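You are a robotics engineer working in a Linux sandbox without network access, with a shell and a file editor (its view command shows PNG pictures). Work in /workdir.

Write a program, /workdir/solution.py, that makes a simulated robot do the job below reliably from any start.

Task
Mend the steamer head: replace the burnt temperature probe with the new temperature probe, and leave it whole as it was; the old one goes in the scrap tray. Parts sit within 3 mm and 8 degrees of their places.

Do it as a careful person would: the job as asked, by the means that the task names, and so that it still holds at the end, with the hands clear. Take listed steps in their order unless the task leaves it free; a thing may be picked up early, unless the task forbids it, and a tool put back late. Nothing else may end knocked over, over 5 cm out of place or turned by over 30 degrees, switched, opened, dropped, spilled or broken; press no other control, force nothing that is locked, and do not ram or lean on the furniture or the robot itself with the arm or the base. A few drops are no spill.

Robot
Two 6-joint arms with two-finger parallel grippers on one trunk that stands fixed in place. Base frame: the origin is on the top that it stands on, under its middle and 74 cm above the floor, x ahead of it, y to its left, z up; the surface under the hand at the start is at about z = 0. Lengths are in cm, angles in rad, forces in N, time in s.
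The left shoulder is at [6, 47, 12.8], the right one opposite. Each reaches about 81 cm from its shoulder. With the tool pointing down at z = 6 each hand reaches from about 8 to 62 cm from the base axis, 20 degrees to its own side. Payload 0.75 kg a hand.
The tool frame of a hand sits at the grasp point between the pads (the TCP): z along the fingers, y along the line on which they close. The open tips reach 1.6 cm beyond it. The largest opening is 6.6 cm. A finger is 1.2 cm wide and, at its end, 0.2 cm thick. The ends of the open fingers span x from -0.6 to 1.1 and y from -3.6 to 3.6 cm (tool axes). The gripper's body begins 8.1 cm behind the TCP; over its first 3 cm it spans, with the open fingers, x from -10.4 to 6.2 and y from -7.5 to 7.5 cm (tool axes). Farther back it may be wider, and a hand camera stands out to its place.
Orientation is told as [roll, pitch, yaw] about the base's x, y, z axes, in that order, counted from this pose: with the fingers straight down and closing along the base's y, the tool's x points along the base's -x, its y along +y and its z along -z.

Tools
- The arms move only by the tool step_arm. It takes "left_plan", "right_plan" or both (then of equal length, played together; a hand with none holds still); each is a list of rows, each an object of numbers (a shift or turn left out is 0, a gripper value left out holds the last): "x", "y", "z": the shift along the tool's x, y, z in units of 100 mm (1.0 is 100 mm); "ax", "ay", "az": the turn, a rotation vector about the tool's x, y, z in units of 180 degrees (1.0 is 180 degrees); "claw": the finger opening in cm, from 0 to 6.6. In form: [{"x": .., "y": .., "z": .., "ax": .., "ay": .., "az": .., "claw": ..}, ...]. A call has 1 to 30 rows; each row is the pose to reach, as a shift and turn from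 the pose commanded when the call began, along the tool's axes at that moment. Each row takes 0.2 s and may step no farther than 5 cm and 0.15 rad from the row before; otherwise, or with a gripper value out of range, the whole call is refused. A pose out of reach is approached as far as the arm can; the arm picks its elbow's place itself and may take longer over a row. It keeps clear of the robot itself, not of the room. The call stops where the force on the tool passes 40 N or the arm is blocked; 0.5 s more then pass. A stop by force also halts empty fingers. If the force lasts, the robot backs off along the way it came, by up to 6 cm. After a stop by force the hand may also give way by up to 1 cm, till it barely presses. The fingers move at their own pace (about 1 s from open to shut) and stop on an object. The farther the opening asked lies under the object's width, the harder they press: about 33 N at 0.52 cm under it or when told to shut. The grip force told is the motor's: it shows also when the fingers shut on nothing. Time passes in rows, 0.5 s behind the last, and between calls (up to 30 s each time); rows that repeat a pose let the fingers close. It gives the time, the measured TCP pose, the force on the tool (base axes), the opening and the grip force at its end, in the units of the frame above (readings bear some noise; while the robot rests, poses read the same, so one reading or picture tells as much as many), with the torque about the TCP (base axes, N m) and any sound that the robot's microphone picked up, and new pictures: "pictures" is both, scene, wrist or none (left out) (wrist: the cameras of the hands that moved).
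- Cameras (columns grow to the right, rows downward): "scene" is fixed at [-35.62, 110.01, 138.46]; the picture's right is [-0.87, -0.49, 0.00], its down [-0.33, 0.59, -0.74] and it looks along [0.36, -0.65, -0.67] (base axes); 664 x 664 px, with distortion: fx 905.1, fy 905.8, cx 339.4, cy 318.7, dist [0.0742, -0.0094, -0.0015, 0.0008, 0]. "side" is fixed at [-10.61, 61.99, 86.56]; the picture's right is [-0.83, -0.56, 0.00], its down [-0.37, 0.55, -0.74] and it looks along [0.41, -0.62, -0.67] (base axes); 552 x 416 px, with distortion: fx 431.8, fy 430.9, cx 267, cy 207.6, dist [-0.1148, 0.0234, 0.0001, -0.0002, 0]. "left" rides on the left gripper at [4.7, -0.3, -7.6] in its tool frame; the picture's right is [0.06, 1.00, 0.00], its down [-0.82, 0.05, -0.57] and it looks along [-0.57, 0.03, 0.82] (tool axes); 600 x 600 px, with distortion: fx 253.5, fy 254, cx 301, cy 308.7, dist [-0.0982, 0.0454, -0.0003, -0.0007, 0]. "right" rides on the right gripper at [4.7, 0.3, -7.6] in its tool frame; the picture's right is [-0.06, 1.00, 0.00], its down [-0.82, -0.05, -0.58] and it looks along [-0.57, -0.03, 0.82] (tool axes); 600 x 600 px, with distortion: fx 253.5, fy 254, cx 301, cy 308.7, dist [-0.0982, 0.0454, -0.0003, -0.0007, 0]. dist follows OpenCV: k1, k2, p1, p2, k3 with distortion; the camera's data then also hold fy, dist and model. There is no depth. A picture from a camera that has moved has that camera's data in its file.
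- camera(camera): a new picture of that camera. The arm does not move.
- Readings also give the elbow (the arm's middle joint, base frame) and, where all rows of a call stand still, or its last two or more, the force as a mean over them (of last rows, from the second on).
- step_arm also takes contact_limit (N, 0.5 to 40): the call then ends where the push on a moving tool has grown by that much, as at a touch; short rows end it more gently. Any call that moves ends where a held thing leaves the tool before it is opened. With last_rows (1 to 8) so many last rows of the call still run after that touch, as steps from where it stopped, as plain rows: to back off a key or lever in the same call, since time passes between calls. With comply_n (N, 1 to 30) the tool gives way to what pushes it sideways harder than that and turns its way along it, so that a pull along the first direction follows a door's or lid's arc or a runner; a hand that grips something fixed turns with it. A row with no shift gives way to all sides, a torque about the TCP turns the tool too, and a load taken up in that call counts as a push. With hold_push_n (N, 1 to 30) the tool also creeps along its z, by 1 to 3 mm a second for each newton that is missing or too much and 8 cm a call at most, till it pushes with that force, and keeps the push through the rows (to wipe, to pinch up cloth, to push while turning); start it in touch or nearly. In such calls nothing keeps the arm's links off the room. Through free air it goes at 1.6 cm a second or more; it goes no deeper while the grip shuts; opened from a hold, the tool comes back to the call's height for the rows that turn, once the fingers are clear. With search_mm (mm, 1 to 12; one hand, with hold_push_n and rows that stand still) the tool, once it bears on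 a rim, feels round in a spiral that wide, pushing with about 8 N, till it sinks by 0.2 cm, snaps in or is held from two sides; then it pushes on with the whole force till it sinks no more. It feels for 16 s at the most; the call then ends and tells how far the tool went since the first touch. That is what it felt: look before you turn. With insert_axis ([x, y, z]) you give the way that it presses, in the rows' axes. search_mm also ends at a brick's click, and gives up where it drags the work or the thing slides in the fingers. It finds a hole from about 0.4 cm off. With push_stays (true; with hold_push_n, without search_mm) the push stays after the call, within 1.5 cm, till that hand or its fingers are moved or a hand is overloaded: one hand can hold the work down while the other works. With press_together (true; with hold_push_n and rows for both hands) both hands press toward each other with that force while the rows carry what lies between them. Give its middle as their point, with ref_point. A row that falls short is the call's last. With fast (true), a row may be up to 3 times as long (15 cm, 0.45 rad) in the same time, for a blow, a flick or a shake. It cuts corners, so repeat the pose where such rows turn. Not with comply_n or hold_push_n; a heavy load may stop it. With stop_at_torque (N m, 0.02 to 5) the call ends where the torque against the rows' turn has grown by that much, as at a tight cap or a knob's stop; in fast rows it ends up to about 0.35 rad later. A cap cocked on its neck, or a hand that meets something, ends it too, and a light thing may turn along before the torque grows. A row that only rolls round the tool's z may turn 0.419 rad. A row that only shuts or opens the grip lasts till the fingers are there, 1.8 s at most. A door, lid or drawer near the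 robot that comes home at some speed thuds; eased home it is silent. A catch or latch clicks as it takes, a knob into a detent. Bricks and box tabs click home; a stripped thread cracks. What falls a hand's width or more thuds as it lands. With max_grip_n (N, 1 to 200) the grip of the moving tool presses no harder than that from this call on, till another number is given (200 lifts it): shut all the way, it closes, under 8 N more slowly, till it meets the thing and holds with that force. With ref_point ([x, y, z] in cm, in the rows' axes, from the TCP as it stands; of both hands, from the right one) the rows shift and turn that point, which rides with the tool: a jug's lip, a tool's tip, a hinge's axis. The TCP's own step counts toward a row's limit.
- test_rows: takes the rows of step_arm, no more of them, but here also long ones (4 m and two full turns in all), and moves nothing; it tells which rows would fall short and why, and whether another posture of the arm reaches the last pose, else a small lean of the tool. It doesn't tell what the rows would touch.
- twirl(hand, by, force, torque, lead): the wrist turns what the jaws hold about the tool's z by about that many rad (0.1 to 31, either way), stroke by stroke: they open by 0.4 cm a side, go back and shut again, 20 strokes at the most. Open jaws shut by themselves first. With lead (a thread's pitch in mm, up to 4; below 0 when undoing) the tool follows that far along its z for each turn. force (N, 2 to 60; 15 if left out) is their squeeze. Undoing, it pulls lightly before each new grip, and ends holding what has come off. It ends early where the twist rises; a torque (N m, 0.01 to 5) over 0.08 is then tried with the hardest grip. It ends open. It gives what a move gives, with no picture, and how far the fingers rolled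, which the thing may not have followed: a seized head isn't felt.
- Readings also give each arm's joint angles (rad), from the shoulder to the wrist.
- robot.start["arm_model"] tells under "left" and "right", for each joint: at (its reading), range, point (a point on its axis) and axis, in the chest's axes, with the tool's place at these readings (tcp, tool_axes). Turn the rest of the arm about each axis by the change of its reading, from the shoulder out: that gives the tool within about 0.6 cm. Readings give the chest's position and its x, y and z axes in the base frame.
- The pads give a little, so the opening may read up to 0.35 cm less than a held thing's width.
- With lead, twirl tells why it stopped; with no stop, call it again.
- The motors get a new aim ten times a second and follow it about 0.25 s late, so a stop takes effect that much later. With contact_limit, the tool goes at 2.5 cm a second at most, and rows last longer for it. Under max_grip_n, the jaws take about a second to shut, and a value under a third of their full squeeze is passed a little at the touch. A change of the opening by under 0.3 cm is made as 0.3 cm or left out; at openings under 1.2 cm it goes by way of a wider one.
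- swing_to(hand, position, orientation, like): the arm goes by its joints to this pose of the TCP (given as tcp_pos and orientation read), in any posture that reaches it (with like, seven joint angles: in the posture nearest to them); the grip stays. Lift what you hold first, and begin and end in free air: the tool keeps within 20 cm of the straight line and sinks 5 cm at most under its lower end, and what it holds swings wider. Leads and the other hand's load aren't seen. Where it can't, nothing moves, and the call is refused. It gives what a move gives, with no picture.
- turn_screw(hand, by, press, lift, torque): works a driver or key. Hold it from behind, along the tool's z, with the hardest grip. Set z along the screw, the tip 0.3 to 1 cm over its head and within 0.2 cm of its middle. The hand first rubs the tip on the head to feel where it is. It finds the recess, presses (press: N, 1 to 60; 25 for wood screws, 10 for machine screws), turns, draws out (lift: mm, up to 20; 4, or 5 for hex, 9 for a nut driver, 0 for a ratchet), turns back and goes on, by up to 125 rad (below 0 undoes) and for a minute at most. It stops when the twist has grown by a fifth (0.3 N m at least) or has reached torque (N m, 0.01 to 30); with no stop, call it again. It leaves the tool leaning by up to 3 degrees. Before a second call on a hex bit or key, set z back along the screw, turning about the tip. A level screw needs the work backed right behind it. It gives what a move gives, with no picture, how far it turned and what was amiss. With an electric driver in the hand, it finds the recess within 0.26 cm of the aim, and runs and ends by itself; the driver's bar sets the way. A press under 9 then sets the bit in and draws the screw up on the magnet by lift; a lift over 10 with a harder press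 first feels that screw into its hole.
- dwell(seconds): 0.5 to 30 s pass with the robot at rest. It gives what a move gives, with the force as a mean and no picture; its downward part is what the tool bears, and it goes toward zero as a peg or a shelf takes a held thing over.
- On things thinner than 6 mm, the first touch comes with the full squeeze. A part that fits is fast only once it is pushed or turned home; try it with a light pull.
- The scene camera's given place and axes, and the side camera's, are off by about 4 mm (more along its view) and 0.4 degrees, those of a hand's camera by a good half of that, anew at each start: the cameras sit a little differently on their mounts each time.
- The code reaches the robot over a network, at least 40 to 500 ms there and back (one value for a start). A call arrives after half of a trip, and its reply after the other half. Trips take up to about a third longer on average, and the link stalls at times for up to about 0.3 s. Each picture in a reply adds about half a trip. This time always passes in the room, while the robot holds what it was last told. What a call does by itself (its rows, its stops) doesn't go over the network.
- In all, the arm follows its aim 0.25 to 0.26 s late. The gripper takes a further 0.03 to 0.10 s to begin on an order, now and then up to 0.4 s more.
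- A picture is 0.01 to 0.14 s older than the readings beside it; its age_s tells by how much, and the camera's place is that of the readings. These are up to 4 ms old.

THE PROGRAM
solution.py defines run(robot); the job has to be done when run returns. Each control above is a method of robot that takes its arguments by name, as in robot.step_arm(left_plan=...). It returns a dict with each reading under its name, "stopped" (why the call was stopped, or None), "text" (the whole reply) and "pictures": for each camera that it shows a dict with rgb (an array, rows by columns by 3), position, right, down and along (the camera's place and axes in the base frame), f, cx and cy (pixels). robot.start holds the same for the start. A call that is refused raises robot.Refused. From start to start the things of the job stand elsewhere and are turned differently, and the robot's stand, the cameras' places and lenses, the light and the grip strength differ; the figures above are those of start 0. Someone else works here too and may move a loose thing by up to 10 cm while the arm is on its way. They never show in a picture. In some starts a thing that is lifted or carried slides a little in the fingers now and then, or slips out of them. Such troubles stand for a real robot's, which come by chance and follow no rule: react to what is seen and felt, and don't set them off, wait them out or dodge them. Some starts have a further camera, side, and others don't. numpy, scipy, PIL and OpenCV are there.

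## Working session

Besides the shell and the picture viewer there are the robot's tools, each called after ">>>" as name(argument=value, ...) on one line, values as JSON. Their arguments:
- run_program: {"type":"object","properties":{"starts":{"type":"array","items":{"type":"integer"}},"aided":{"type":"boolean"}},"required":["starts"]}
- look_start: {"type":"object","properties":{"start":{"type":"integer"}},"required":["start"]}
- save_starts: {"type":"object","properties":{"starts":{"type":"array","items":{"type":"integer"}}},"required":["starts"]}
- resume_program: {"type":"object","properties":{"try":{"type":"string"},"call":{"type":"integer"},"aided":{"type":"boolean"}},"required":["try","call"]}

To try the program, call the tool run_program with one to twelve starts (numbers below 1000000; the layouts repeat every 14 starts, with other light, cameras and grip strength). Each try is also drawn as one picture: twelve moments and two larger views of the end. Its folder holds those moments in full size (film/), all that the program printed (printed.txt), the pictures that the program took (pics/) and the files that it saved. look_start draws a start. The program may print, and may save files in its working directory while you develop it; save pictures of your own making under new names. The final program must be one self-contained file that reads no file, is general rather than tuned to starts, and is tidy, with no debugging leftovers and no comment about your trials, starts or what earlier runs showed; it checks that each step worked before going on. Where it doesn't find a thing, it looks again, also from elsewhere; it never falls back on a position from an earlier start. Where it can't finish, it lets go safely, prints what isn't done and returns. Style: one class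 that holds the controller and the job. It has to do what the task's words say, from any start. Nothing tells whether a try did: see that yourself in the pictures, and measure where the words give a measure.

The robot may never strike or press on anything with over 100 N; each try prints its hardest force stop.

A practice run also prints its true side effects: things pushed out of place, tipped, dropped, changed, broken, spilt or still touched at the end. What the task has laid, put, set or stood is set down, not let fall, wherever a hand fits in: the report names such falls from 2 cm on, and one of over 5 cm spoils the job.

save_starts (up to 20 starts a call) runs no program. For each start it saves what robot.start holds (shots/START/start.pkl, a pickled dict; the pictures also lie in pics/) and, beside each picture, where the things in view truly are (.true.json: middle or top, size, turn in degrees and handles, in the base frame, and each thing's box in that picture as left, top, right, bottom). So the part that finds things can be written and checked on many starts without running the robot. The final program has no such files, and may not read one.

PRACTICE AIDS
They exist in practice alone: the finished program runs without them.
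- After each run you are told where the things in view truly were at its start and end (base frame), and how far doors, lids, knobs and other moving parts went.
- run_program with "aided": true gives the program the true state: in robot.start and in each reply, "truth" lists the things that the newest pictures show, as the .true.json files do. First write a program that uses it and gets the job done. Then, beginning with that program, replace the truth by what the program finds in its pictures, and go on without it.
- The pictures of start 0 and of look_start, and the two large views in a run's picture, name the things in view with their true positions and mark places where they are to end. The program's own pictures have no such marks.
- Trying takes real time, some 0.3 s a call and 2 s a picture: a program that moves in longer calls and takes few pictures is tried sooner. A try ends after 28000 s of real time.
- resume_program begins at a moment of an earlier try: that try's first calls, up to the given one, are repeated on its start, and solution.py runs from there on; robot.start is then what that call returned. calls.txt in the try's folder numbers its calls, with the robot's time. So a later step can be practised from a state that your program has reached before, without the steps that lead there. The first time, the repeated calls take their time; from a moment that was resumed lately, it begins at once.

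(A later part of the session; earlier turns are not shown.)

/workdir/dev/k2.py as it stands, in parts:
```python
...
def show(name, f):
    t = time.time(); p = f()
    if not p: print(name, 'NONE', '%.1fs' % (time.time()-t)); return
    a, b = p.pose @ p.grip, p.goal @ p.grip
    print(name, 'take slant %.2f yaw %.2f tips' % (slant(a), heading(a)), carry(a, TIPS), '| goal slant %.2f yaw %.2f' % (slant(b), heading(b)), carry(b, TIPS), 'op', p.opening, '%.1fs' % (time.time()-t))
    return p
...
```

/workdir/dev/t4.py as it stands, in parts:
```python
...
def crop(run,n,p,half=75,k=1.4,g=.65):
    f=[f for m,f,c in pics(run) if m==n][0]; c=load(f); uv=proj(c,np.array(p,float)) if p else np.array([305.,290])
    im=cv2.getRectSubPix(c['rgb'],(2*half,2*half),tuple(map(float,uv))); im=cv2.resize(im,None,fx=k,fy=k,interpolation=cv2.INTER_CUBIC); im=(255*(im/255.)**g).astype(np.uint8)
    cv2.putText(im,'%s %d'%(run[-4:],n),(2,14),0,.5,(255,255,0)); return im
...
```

>>> run_program(starts=[3000,3001,3002,3003,3004,3005,3006,3007,3008,3009,3010,3011])

```text
start 3000: the program ran to its end; ended at 444 s after 262 calls; force stops 0; side effects: none; picture: runs/031_start3000/film.png
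truly, at the start (base frame, cm): new temperature probe middle [41.2, 6.6, 2.4], turned -79.0 degrees; head cover middle [31.6, -20.7, 6.7], turned -90.0 degrees; head scrap top [26.5, -44.4, 0.4], turned -53.0 degrees; machine base middle [35.1, 45.0, 2.3], turned -90.0 degrees; wiring chart middle [63.5, 45.0, 13.3], turned -90.0 degrees; red lead middle [36.9, 24.6, 0.3]; red plug middle [28.0, 26.6, 0.7], turned 90.0 degrees; scrap tray middle [26.5, -44.4, 1.1], turned -53.0 degrees; red plug middle [28.0, 22.4, 0.7], turned 90.0 degrees; green plug middle [28.0, 18.1, 0.7], turned 90.0 degrees; green lead middle [36.9, 16.0, 0.3]; green plug middle [28.0, 13.9, 0.7], turned 90.0 degrees; steamer head leaflet middle [56.7, -18.1, 13.3], turned -91.0 degrees
truly, at the end (base frame, cm): new temperature probe middle [31.6, -20.9, 3.8], turned -59.0 degrees; head cover middle [31.6, -20.7, 6.7], turned -90.0 degrees; burnt temperature probe middle [26.6, -44.4, 2.8], turned -90.0 degrees; head scrap top [26.5, -44.4, 0.4], turned -53.0 degrees; machine base middle [35.1, 45.0, 2.3], turned -90.0 degrees; wiring chart middle [63.5, 45.0, 13.3], turned -90.0 degrees; steamer head leaflet middle [56.7, -18.1, 13.3], turned -91.0 degrees; red lead middle [36.9, 24.6, 0.3]; red plug middle [28.0, 26.6, 0.7], turned 90.0 degrees; probe holder middle [31.1, 0.3, 1.2], turned -108.0 degrees; scrap tray middle [26.5, -44.4, 1.1], turned -53.0 degrees; red plug middle [28.0, 22.4, 0.7], turned 90.0 degrees; green plug middle [28.0, 18.1, 0.7], turned 90.0 degrees; green lead middle [36.9, 16.0, 0.3]; green plug middle [28.0, 13.9, 0.7], turned 90.0 degrees
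The head is mended.

start 3001: the program ran to its end; ended at 437 s after 256 calls; force stops 0; side effects: none; picture: runs/031_start3001/film.png
truly, at the start (base frame, cm): new temperature probe middle [18.4, 5.9, 2.4], turned 158.0 degrees; head cover middle [31.6, -20.7, 6.7], turned -90.0 degrees; head scrap top [25.8, -42.5, 0.4], turned -66.0 degrees; machine base middle [35.1, 45.0, 2.3], turned -90.0 degrees; wiring chart middle [63.5, 45.0, 13.3], turned -90.0 degrees; red lead middle [36.9, 24.6, 0.3]; red plug middle [28.0, 26.6, 0.7], turned 90.0 degrees; red plug middle [28.0, 22.4, 0.7], turned 90.0 degrees; scrap tray middle [25.8, -42.5, 1.1], turned -66.0 degrees; green plug middle [28.0, 18.1, 0.7], turned 90.0 degrees; green lead middle [36.9, 16.0, 0.3]; green plug middle [28.0, 13.9, 0.7], turned 90.0 degrees; steamer head leaflet middle [56.7, -18.4, 13.3], turned -96.0 degrees
truly, at the end (base frame, cm): new temperature probe middle [31.6, -20.9, 3.8], turned 156.0 degrees; head cover middle [31.6, -20.7, 6.7], turned -90.0 degrees; burnt temperature probe middle [25.9, -42.0, 2.8], turned -86.0 degrees; head scrap top [25.8, -42.5, 0.4], turned -66.0 degrees; machine base middle [35.1, 45.0, 2.3], turned -90.0 degrees; wiring chart middle [63.5, 45.0, 13.3], turned -90.0 degrees; steamer head leaflet middle [56.7, -18.4, 13.3], turned -96.0 degrees; red lead middle [36.9, 24.6, 0.3]; red plug middle [28.0, 26.6, 0.7], turned 90.0 degrees; probe holder middle [32.1, -0.6, 1.2], turned -80.0 degrees; scrap tray middle [25.8, -42.5, 1.1], turned -66.0 degrees; red plug middle [28.0, 22.4, 0.7], turned 90.0 degrees; green plug middle [28.0, 18.1, 0.7], turned 90.0 degrees; green lead middle [36.9, 16.0, 0.3]; green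 plug middle [28.0, 13.9, 0.7], turned 90.0 degrees
The head is mended.

start 3002: the program ran to its end; ended at 446 s after 269 calls; force stops 0; side effects: none; picture: runs/031_start3002/film.png
truly, at the start (base frame, cm): new temperature probe middle [42.5, -4.6, 2.4], turned 109.0 degrees; head cover middle [31.6, -20.7, 6.7], turned -90.0 degrees; head scrap top [25.5, -41.6, 0.4], turned -113.0 degrees; machine base middle [35.1, 45.0, 2.3], turned -90.0 degrees; wiring chart middle [63.5, 45.0, 13.3], turned -90.0 degrees; red lead middle [36.9, 24.5, 0.3]; red plug middle [28.0, 26.6, 0.7], turned 90.0 degrees; scrap tray middle [25.5, -41.6, 1.1], turned -113.0 degrees; red plug middle [28.0, 22.4, 0.7], turned 90.0 degrees; green plug middle [28.0, 18.1, 0.7], turned 90.0 degrees; green lead middle [36.9, 16.0, 0.3]; steamer head leaflet middle [56.3, -25.3, 13.3], turned -91.0 degrees; green plug middle [28.0, 13.9, 0.7], turned 90.0 degrees
truly, at the end (base frame, cm): new temperature probe middle [31.6, -20.9, 3.8], turned 96.0 degrees; head cover middle [31.6, -20.7, 6.7], turned -90.0 degrees; burnt temperature probe middle [25.6, -41.3, 2.8], turned -109.0 degrees; head scrap top [25.6, -41.5, 0.4], turned -113.0 degrees; machine base middle [35.1, 45.0, 2.3], turned -90.0 degrees; wiring chart middle [63.5, 45.0, 13.3], turned -90.0 degrees; steamer head leaflet middle [56.3, -25.3, 13.3], turned -91.0 degrees; red lead middle [36.9, 24.5, 0.3]; red plug middle [28.0, 26.6, 0.7], turned 90.0 degrees; scrap tray middle [25.6, -41.5, 1.1], turned -113.0 degrees; red plug middle [28.0, 22.4, 0.7], turned 90.0 degrees; probe holder middle [29.7, 3.6, 1.2], turned -55.0 degrees; green plug middle [28.0, 18.1, 0.7], turned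 90.0 degrees; green lead middle [36.9, 16.0, 0.3]; green plug middle [28.0, 13.9, 0.7], turned 90.0 degrees
The head is mended.

start 3003: the program ran to its end; ended at 427 s after 262 calls; force stops 0; side effects: none; picture: runs/031_start3003/film.png
truly, at the start (base frame, cm): new temperature probe middle [32.3, 5.7, 2.4], turned -87.0 degrees; head cover middle [31.6, -20.7, 6.7], turned -90.0 degrees; head scrap top [26.6, -45.1, 0.4], turned -85.0 degrees; machine base middle [35.1, 45.0, 2.3], turned -90.0 degrees; scrap tray middle [26.6, -45.1, 1.1], turned -85.0 degrees; wiring chart middle [63.5, 45.0, 13.3], turned -90.0 degrees; red lead middle [36.9, 24.6, 0.3]; red plug middle [28.0, 26.6, 0.7], turned 90.0 degrees; red plug middle [28.0, 22.4, 0.7], turned 90.0 degrees; green plug middle [28.0, 18.1, 0.7], turned 90.0 degrees; probe holder middle [22.4, -3.2, 1.2], turned -71.0 degrees; green lead middle [36.9, 16.0, 0.3]; steamer head leaflet middle [58.6, -9.2, 13.3], turned -79.0 degrees; green plug middle [28.0, 13.9, 0.7], turned 90.0 degrees
truly, at the end (base frame, cm): new temperature probe middle [31.6, -20.9, 3.8], turned -85.0 degrees; head cover middle [31.6, -20.7, 6.7], turned -90.0 degrees; burnt temperature probe middle [26.8, -45.0, 2.8], turned -95.0 degrees; head scrap top [26.7, -45.1, 0.4], turned -85.0 degrees; machine base middle [35.1, 45.0, 2.3], turned -90.0 degrees; wiring chart middle [63.5, 45.0, 13.3], turned -90.0 degrees; probe holder middle [22.4, -3.2, 1.2], turned -71.0 degrees; steamer head leaflet middle [58.6, -9.2, 13.3], turned -79.0 degrees; scrap tray middle [26.7, -45.1, 1.1], turned -85.0 degrees; red lead middle [36.9, 24.6, 0.3]; red plug middle [28.0, 26.6, 0.7], turned 90.0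 degrees; red plug middle [28.0, 22.4, 0.7], turned 90.0 degrees; green plug middle [28.0, 18.1, 0.7], turned 90.0 degrees; green lead middle [36.9, 16.0, 0.3]; green plug middle [28.0, 13.9, 0.7], turned 90.0 degrees
The head is mended.

start 3004: the program ran to its end; ended at 429 s after 248 calls; force stops 0; side effects: none; picture: runs/031_start3004/film.png
truly, at the start (base frame, cm): new temperature probe middle [26.1, 7.0, 2.4], turned 12.0 degrees; head cover middle [31.6, -20.7, 6.7], turned -90.0 degrees; head scrap top [24.9, -42.8, 0.4], turned -104.0 degrees; machine base middle [35.1, 45.0, 2.3], turned -90.0 degrees; wiring chart middle [63.5, 45.0, 13.3], turned -90.0 degrees; red lead middle [36.9, 24.6, 0.3]; red plug middle [28.0, 26.6, 0.7], turned 90.0 degrees; red plug middle [28.0, 22.4, 0.7], turned 90.0 degrees; scrap tray middle [24.9, -42.8, 1.1], turned -104.0 degrees; green plug middle [28.0, 18.1, 0.7], turned 90.0 degrees; green lead middle [36.9, 16.0, 0.3]; steamer head leaflet middle [55.1, -26.0, 13.3], turned -87.0 degrees; green plug middle [28.0, 13.9, 0.7], turned 90.0 degrees
truly, at the end (base frame, cm): new temperature probe middle [31.6, -20.9, 3.8], turned 14.0 degrees; head cover middle [31.6, -20.7, 6.7], turned -90.0 degrees; burnt temperature probe middle [25.1, -42.4, 2.8], turned -102.0 degrees; head scrap top [24.9, -42.8, 0.4], turned -104.0 degrees; machine base middle [35.1, 45.0, 2.3], turned -90.0 degrees; wiring chart middle [63.5, 45.0, 13.3], turned -90.0 degrees; steamer head leaflet middle [55.1, -26.0, 13.3], turned -87.0 degrees; red lead middle [36.9, 24.6, 0.3]; red plug middle [28.0, 26.6, 0.7], turned 90.0 degrees; probe holder middle [27.1, -0.8, 1.2], turned -103.0 degrees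; scrap tray middle [24.9, -42.8, 1.1], turned -104.0 degrees; red plug middle [28.0, 22.4, 0.7], turned 90.0 degrees; green plug middle [28.0, 18.1, 0.7], turned 90.0 degrees; green lead middle [36.9, 16.0, 0.3]; green plug middle [28.0, 13.9, 0.7], turned 90.0 degrees
The head is mended.

start 3005: the program ran to its end; ended at 479 s after 263 calls; force stops 0; side effects: none; picture: runs/031_start3005/film.png
truly, at the start (base frame, cm): new temperature probe middle [35.3, -2.1, 2.4], turned 122.0 degrees; head cover middle [31.6, -20.7, 6.7], turned -90.0 degrees; head scrap top [23.7, -44.5, 0.4], turned -113.0 degrees; machine base middle [35.1, 45.0, 2.3], turned -90.0 degrees; scrap tray middle [23.7, -44.5, 1.1], turned -113.0 degrees; wiring chart middle [63.5, 45.0, 13.3], turned -90.0 degrees; red lead middle [36.9, 24.5, 0.3]; red plug middle [28.0, 26.6, 0.7], turned 90.0 degrees; steamer head leaflet middle [56.4, -22.7, 13.3], turned -104.0 degrees; red plug middle [28.0, 22.4, 0.7], turned 90.0 degrees; green plug middle [28.0, 18.1, 0.7], turned 90.0 degrees; green lead middle [36.9, 16.0, 0.3]; green plug middle [28.0, 13.9, 0.7], turned 90.0 degrees
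truly, at the end (base frame, cm): new temperature probe middle [31.6, -21.0, 3.8], turned 128.0 degrees; head cover middle [31.6, -20.7, 6.7], turned -90.0 degrees; burnt temperature probe middle [23.8, -44.2, 2.8], turned -92.0 degrees; head scrap top [23.7, -44.5, 0.4], turned -113.0 degrees; machine base middle [35.1, 45.0, 2.3], turned -90.0 degrees; wiring chart middle [63.5, 45.0, 13.3], turned -90.0 degrees; steamer head leaflet middle [56.4, -22.7, 13.3], turned -104.0 degrees; probe holder middle [26.5, 1.3, 1.2], turned -67.0 degrees; red lead middle [36.9, 24.5, 0.3]; scrap tray middle [23.7, -44.5, 1.1], turned -113.0 degrees; red plug middle [28.0, 26.6, 0.7], turned 90.0 degrees; red plug middle [28.0, 22.4, 0.7], turned 90.0 degrees; green plug middle [28.0, 18.1, 0.7], turned 90.0 degrees; green lead middle [36.9, 16.0, 0.3]; green plug middle [28.0, 13.9, 0.7], turned 90.0 degrees
The head is mended.

start 3006: the program ran to its end; ended at 495 s after 270 calls; force stops 0; side effects: none; picture: runs/031_start3006/film.png
truly, at the start (base frame, cm): new temperature probe middle [37.4, 0.1, 2.4], turned 154.0 degrees; head cover middle [31.6, -20.7, 6.7], turned -90.0 degrees; head scrap top [23.3, -44.0, 0.4], turned -100.0 degrees; machine base middle [35.1, 45.0, 2.3], turned -90.0 degrees; scrap tray middle [23.3, -44.0, 1.1], turned -100.0 degrees; wiring chart middle [63.5, 45.0, 13.3], turned -90.0 degrees; red lead middle [36.9, 24.6, 0.3]; red plug middle [28.0, 26.6, 0.7], turned 90.0 degrees; red plug middle [28.0, 22.4, 0.7], turned 90.0 degrees; steamer head leaflet middle [56.7, -14.5, 13.3], turned -82.0 degrees; green plug middle [28.0, 18.1, 0.7], turned 90.0 degrees; green lead middle [36.9, 16.0, 0.3]; green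 plug middle [28.0, 13.9, 0.7], turned 90.0 degrees
truly, at the end (base frame, cm): new temperature probe middle [31.6, -21.0, 3.8], turned 155.0 degrees; head cover middle [31.6, -20.7, 6.7], turned -90.0 degrees; burnt temperature probe middle [23.5, -43.8, 2.8], turned -90.0 degrees; head scrap top [23.3, -44.0, 0.4], turned -100.0 degrees; machine base middle [35.1, 45.0, 2.3], turned -90.0 degrees; steamer head leaflet middle [56.7, -14.5, 13.3], turned -82.0 degrees; wiring chart middle [63.5, 45.0, 13.3], turned -90.0 degrees; scrap tray middle [23.3, -44.0, 1.1], turned -100.0 degrees; probe holder middle [22.8, 3.3, 1.2], turned -66.0 degrees; red lead middle [36.9, 24.6, 0.3]; red plug middle [28.0, 26.6, 0.7], turned 90.0 degrees; red plug middle [28.0, 22.4, 0.7], turned 90.0 degrees; green plug middle [28.0, 18.1, 0.7], turned 90.0 degrees; green lead middle [36.9, 16.0, 0.3]; green plug middle [28.0, 13.9, 0.7], turned 90.0 degrees
The head is mended.

start 3007: the program ran to its end; ended at 505 s after 282 calls; force stops 0; side effects: none; picture: runs/031_start3007/film.png
truly, at the start (base frame, cm): new temperature probe middle [27.1, -2.0, 2.4], turned -112.0 degrees; head cover middle [31.6, -20.7, 6.7], turned -90.0 degrees; head scrap top [25.2, -42.8, 0.4], turned -78.0 degrees; machine base middle [35.1, 45.0, 2.3], turned -90.0 degrees; scrap tray middle [25.2, -42.8, 1.1], turned -78.0 degrees; wiring chart middle [63.5, 45.0, 13.3], turned -90.0 degrees; red lead middle [36.9, 24.6, 0.3]; red plug middle [28.0, 26.6, 0.7], turned 90.0 degrees; red plug middle [28.0, 22.4, 0.7], turned 90.0 degrees; green plug middle [28.0, 18.1, 0.7], turned 90.0 degrees; green lead middle [36.9, 16.0, 0.3]; green plug middle [28.0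, 13.9, 0.7], turned 90.0 degrees
truly, at the end (base frame, cm): new temperature probe middle [31.6, -21.0, 3.8], turned -106.0 degrees; head cover middle [31.6, -20.7, 6.7], turned -90.0 degrees; burnt temperature probe middle [25.4, -42.6, 2.8], turned -92.0 degrees; head scrap top [25.2, -42.8, 0.4], turned -78.0 degrees; machine base middle [35.1, 45.0, 2.3], turned -90.0 degrees; wiring chart middle [63.5, 45.0, 13.3], turned -90.0 degrees; steamer head leaflet middle [58.7, -12.1, 13.3], turned -101.0 degrees; probe holder middle [35.0, 1.0, 1.2], turned -124.0 degrees; scrap tray middle [25.2, -42.8, 1.1], turned -78.0 degrees; red lead middle [36.9, 24.6, 0.3]; red plug middle [28.0, 26.6, 0.7], turned 90.0 degrees; red plug middle [28.0, 22.4, 0.7], turned 90.0 degrees; green plug middle [28.0, 18.1, 0.7], turned 90.0 degrees; green lead middle [36.9, 16.0, 0.3]; green plug middle [28.0, 13.9, 0.7], turned 90.0 degrees
On the way to press on the cover: the head cover is not where it was.
The head is mended.

start 3008: the program ran to its end; ended at 451 s after 271 calls; force stops 0; side effects: none; picture: runs/031_start3008/film.png
truly, at the start (base frame, cm): new temperature probe middle [26.8, 8.5, 2.4], turned -172.0 degrees; head cover middle [31.6, -20.7, 6.7], turned -90.0 degrees; head scrap top [32.9, -46.4, 0.4], turned -50.0 degrees; machine base middle [35.1, 45.0, 2.3], turned -90.0 degrees; wiring chart middle [63.5, 45.0, 13.3], turned -90.0 degrees; red lead middle [36.9, 24.6, 0.3]; red plug middle [28.0, 26.6, 0.7], turned 90.0 degrees; red plug middle [28.0, 22.4, 0.7], turned 90.0 degrees; green plug middle [28.0, 18.1, 0.7], turned 90.0 degrees; green lead middle [36.9, 16.0, 0.3]; scrap tray middle [32.9, -46.4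, 1.1], turned -50.0 degrees; green plug middle [28.0, 13.9, 0.7], turned 90.0 degrees; probe holder middle [37.0, -1.9, 1.2], turned -77.0 degrees; steamer head leaflet middle [59.1, -9.3, 13.3], turned -85.0 degrees
truly, at the end (base frame, cm): head cover middle [31.6, -20.7, 6.7], turned -90.0 degrees; burnt temperature probe middle [33.0, -46.5, 2.8], turned -95.0 degrees; head scrap top [33.0, -46.4, 0.4], turned -51.0 degrees; machine base middle [35.1, 45.0, 2.3], turned -90.0 degrees; wiring chart middle [63.5, 45.0, 13.3], turned -90.0 degrees; red lead middle [36.9, 24.6, 0.3]; red plug middle [28.0, 26.6, 0.7], turned 90.0 degrees; probe holder middle [37.0, -1.9, 1.2], turned -77.0 degrees; steamer head leaflet middle [59.1, -9.3, 13.3], turned -85.0 degrees; red plug middle [28.0, 22.4, 0.7], turned 90.0 degrees; scrap tray middle [33.0, -46.4, 1.1], turned -51.0 degrees; green plug middle [28.0, 18.1, 0.7], turned 90.0 degrees; green lead middle [36.9, 16.0, 0.3]; green plug middle [28.0, 13.9, 0.7], turned 90.0 degrees
The head is mended.

start 3009: the program ran to its end; ended at 447 s after 268 calls; force stops 0; side effects: none; picture: runs/031_start3009/film.png
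truly, at the start (base frame, cm): new temperature probe middle [35.2, 2.3, 2.4], turned 27.0 degrees; head cover middle [31.6, -20.7, 6.7], turned -90.0 degrees; head scrap top [22.4, -42.5, 0.4], turned -70.0 degrees; machine base middle [35.1, 45.0, 2.3], turned -90.0 degrees; wiring chart middle [63.5, 45.0, 13.3], turned -90.0 degrees; scrap tray middle [22.4, -42.5, 1.1], turned -70.0 degrees; red lead middle [36.9, 24.6, 0.3]; red plug middle [28.0, 26.6, 0.7], turned 90.0 degrees; red plug middle [28.0, 22.4, 0.7], turned 90.0 degrees; green plug middle [28.0, 18.1, 0.7], turned 90.0 degrees; green lead middle [36.9, 16.0, 0.3]; steamer head leaflet middle [56.4, -14.8, 13.3], turned -92.0 degrees; green plug middle [28.0, 13.9, 0.7], turned 90.0 degrees
truly, at the end (base frame, cm): new temperature probe middle [31.6, -20.9, 3.8], turned 34.0 degrees; head cover middle [31.6, -20.7, 6.7], turned -90.0 degrees; burnt temperature probe middle [22.5, -42.3, 2.8], turned -90.0 degrees; head scrap top [22.4, -42.5, 0.4], turned -70.0 degrees; machine base middle [35.1, 45.0, 2.3], turned -90.0 degrees; steamer head leaflet middle [56.4, -14.8, 13.3], turned -92.0 degrees; wiring chart middle [63.5, 45.0, 13.3], turned -90.0 degrees; scrap tray middle [22.4, -42.5, 1.1], turned -70.0 degrees; probe holder middle [29.6, 3.5, 1.2], turned -103.0 degrees; red lead middle [36.9, 24.6, 0.3]; red plug middle [28.0, 26.6, 0.7], turned 90.0 degrees; red plug middle [28.0, 22.4, 0.7], turned 90.0 degrees; green plug middle [28.0, 18.1, 0.7], turned 90.0 degrees; green lead middle [36.9, 16.0, 0.3]; green plug middle [28.0, 13.9, 0.7], turned 90.0 degrees
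The head is mended.

start 3010: the program ran to its end; ended at 463 s after 257 calls; force stops 0; side effects: none; picture: runs/031_start3010/film.png
truly, at the start (base frame, cm): new temperature probe middle [46.0, -1.9, 2.4], turned 42.0 degrees; head cover middle [31.6, -20.7, 6.7], turned -90.0 degrees; head scrap top [21.7, -42.0, 0.4], turned -96.0 degrees; machine base middle [35.1, 45.0, 2.3], turned -90.0 degrees; scrap tray middle [21.7, -42.0, 1.1], turned -96.0 degrees; wiring chart middle [63.5, 45.0, 13.3], turned -90.0 degrees; steamer head leaflet middle [54.9, -32.0, 13.3], turned -96.0 degrees; red lead middle [36.9, 24.6, 0.3]; red plug middle [28.0, 26.6, 0.7], turned 90.0 degrees; red plug middle [28.0, 22.4, 0.7], turned 90.0 degrees; green plug middle [28.0, 18.1, 0.7], turned 90.0 degrees; green lead middle [36.9, 16.0, 0.3]; green plug middle [28.0, 13.9, 0.7], turned 90.0 degrees
truly, at the end (base frame, cm): new temperature probe middle [31.6, -21.0, 3.8], turned 59.0 degrees; head cover middle [31.6, -20.7, 6.7], turned -90.0 degrees; burnt temperature probe middle [21.8, -41.7, 2.8], turned -91.0 degrees; head scrap top [21.8, -42.0, 0.4], turned -96.0 degrees; machine base middle [35.1, 45.0, 2.3], turned -90.0 degrees; steamer head leaflet middle [54.9, -32.0, 13.3], turned -96.0 degrees; wiring chart middle [63.5, 45.0, 13.3], turned -90.0 degrees; scrap tray middle [21.8, -42.0, 1.1], turned -96.0 degrees; probe holder middle [38.4, 1.8, 1.2], turned -105.0 degrees; red lead middle [36.9, 24.6, 0.3]; red plug middle [28.0, 26.6, 0.7], turned 90.0 degrees; red plug middle [28.0, 22.4, 0.7], turned 90.0 degrees; green plug middle [28.0, 18.1, 0.7], turned 90.0 degrees; green lead middle [36.9, 16.0, 0.3]; green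 plug middle [28.0, 13.9, 0.7], turned 90.0 degrees
The head is mended.

start 3011: the program ran to its end; ended at 439 s after 258 calls; force stops 0; side effects: none; picture: runs/031_start3011/film.png
truly, at the start (base frame, cm): new temperature probe middle [34.8, -3.2, 2.4], turned -6.0 degrees; head cover middle [31.6, -20.7, 6.7], turned -90.0 degrees; head scrap top [28.1, -43.3, 0.4], turned -86.0 degrees; machine base middle [35.1, 45.0, 2.3], turned -90.0 degrees; wiring chart middle [63.5, 45.0, 13.3], turned -90.0 degrees; red lead middle [36.9, 24.6, 0.3]; red plug middle [28.0, 26.6, 0.7], turned 90.0 degrees; red plug middle [28.0, 22.4, 0.7], turned 90.0 degrees; scrap tray middle [28.1, -43.3, 1.1], turned -86.0 degrees; green plug middle [28.0, 18.1, 0.7], turned 90.0 degrees; green lead middle [36.9, 16.0, 0.3]; green plug middle [28.0, 13.9, 0.7], turned 90.0 degrees; steamer head leaflet middle [59.1, -17.9, 13.3], turned -101.0 degrees
truly, at the end (base frame, cm): new temperature probe middle [31.6, -21.0, 3.8], turned -16.0 degrees; head cover middle [31.6, -20.7, 6.7], turned -90.0 degrees; burnt temperature probe middle [28.4, -43.1, 2.8], turned -91.0 degrees; head scrap top [28.1, -43.3, 0.4], turned -86.0 degrees; machine base middle [35.1, 45.0, 2.3], turned -90.0 degrees; wiring chart middle [63.5, 45.0, 13.3], turned -90.0 degrees; red lead middle [36.9, 24.6, 0.3]; red plug middle [28.0, 26.6, 0.7], turned 90.0 degrees; steamer head leaflet middle [59.1, -17.9, 13.3], turned -101.0 degrees; scrap tray middle [28.1, -43.3, 1.1], turned -86.0 degrees; red plug middle [28.0, 22.4, 0.7], turned 90.0 degrees; probe holder middle [33.7, 4.0, 1.2], turned -89.0 degrees; green plug middle [28.0, 18.1, 0.7], turned 90.0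 degrees; green lead middle [36.9, 16.0, 0.3]; green plug middle [28.0, 13.9, 0.7], turned 90.0 degrees
The head is mended.
```

```bash
cd /workdir; cd dev && cat t3.py | head -30; timeout 550 python3 t5.py 031
```

```text
import sys,glob,os,json
from vis import *
def pics(run):
    fs=sorted(glob.glob(f'/workdir/runs/{run}/pics/*right.png'),key=lambda f:int(os.path.basename(f).split('_')[0]))
    return [(int(os.path.basename(f).split('_')[0]),f,json.load(open(f.replace('.png','.json')))) for f in fs]
if __name__=='__main__':
    for run in sys.argv[1:]:
        print(run,' '.join('%d:(%.0f,%.0f,%.0f)'%(n,*c['position']) for n,f,c in pics(run)))
t3000 cap@253 off 0.07 (z -0.07) tilt 0.5 spin -0.6 share 0.78/0.87
t3001 cap@247 off 0.06 (z -0.06) tilt 0.4 spin -0.2 share 0.76/0.88
t3002 cap@262 off 0.07 (z -0.06) tilt 0.4 spin -2.0 share 0.78/0.85
t3003 cap@252 off 0.06 (z -0.06) tilt 0.4 spin -0.0 share 0.73/0.85
t3004 cap@239 off 0.07 (z -0.07) tilt 0.5 spin -0.7 share 0.78/0.88
t3005 cap@253 off 0.07 (z -0.07) tilt 0.4 spin -0.7 share 0.79/0.87
t3006 cap@262 off 0.07 (z -0.07) tilt 0.4 spin -0.0 share 0.73/0.88
t3007 cap@259 off 0.07 (z -0.07) tilt 0.7 spin -0.4 share 0.64/0.80
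t3008 cap@258 off 0.07 (z -0.07) tilt 0.5 spin +0.1 share 0.69/0.86
t3009 cap@260 off 0.08 (z -0.08) tilt 0.5 spin +0.0 share 0.75/0.88
t3010 cap@248 off 0.06 (z -0.06) tilt 0.5 spin -0.9 share 0.75/0.87
t3011 cap@247 off 0.06 (z -0.06) tilt 0.5 spin -0.2 share 0.71/0.87
```

View /workdir/runs/031_start3008/film.png

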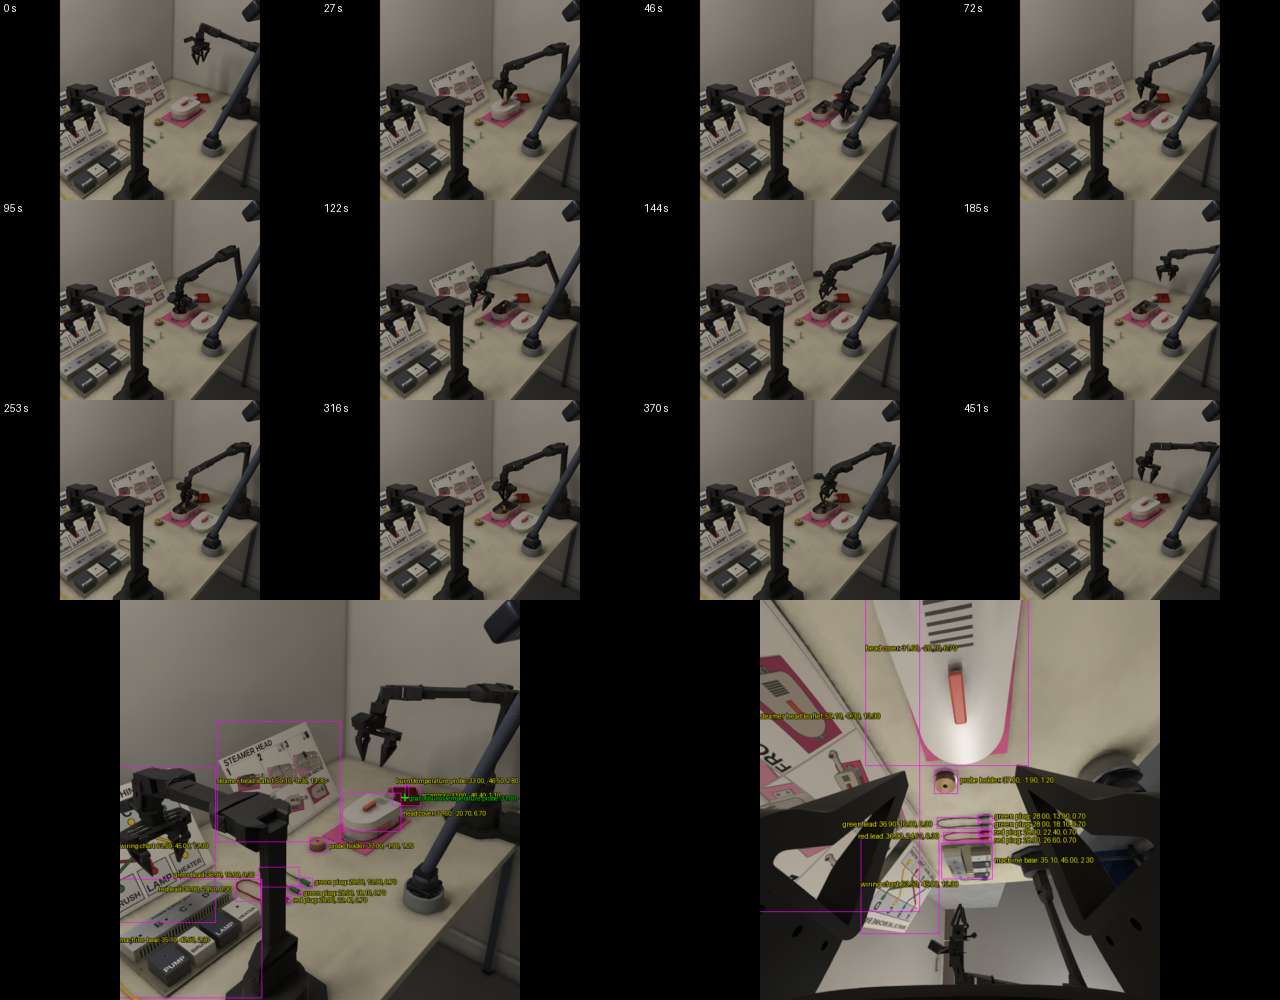

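```bash
cd /workdir/dev && python3 t3.py 031_start3008 && cat t4.py
```

```text
031_start3008 0:(24,-31,42) 3:(26,-25,29) 6:(26,-25,29) 8:(26,-25,29) 9:(26,-25,29) 12:(25,-27,27) 14:(25,-13,27) 17:(22,-22,28) 20:(31,-26,20) 44:(10,-22,17) 47:(15,-25,17) 52:(25,-21,18) 55:(31,-28,18) 59:(31,-26,17) 80:(25,-19,17) 83:(31,-24,17) 87:(34,-18,20) 89:(21,-18,20) 91:(34,-6,20) 94:(21,-6,19) 97:(34,-42,28) 99:(28,-42,22) 102:(28,-50,22) 106:(25,-21,18) 108:(31,-28,17) 112:(32,-26,16) 119:(32,-51,18) 131:(28,-42,22) 133:(28,-51,22) 137:(20,3,16) 139:(27,1,17) 145:(27,0,13) 155:(31,-28,15) 186:(25,-22,17) 189:(31,-28,17) 193:(25,-19,17) 195:(31,-24,17) 199:(31,-26,13) 208:(31,-26,19) 225:(31,-26,17) 256:(25,-22,18) 258:(31,-28,18) 262:(10,-22,17) 264:(15,-26,17) 268:(15,-23,15) 277:(31,-26,19) 305:(25,-22,22) 307:(31,-28,22)
from t3 import *
def crop(run,n,p,half=75,k=1.4,g=.65):
    f=[f for m,f,c in pics(run) if m==n][0]; c=load(f); uv=proj(c,np.array(p,float)) if p else np.array([305.,290])
    im=cv2.getRectSubPix(c['rgb'],(2*half,2*half),tuple(map(float,uv))); im=cv2.resize(im,None,fx=k,fy=k,interpolation=cv2.INTER_CUBIC); im=(255*(im/255.)**g).astype(np.uint8)
    cv2.putText(im,'%s %d'%(run[-4:],n),(2,14),0,.5,(255,255,0)); return im
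if __name__=='__main__':
    ims=[crop('024_start2007',n,(25.8,-42.5,1)) for n in (117,120)]
    for run in ('024_start2005','024_start2006','024_start2009'):
        P=pics(run); i=max(i for i,(n,f,c) in enumerate(P) if c['position'][1]>-8)
        ims.append(crop(run,P[i+2][0],(31.6,-21,4)))
    ims+=[crop('024_start2005',n,None,half=105,k=1) for n in (190,200,206,216,221,225,233)]+[crop('024_start2005',n,(31.6,-20,4),half=105,k=1) for n in (249,251)]+[crop('024_start2005',n,None,half=105,k=1) for n in (262,267,276,281,287,294)]+[crop('024_start2005',n,(31.6,-20,4),half=105,k=1) for n in (312,314)]
    show(ims,5)
```

```bash
cd /workdir/dev && python3 - <<'E'
from t4 import *
r='031_start3008'
ims=[crop(r,n,(31.6,-21,4),half=90,k=1.3) for n in (106,186,189,193,195)]+[crop(r,n,None,half=90,k=1.3) for n in (208,225)]+[crop(r,n,(31.6,-20.5,4),half=90,k=1.3) for n in (256,258)]
show(ims,5)
E
cd .. && cmp solution.py dev/final_v2.py && cmp solution.py runs/031_start3008/solution.py && echo same; grep -iE "hardest|force" runs/031_*/printed.txt | head
```

```text
same
```

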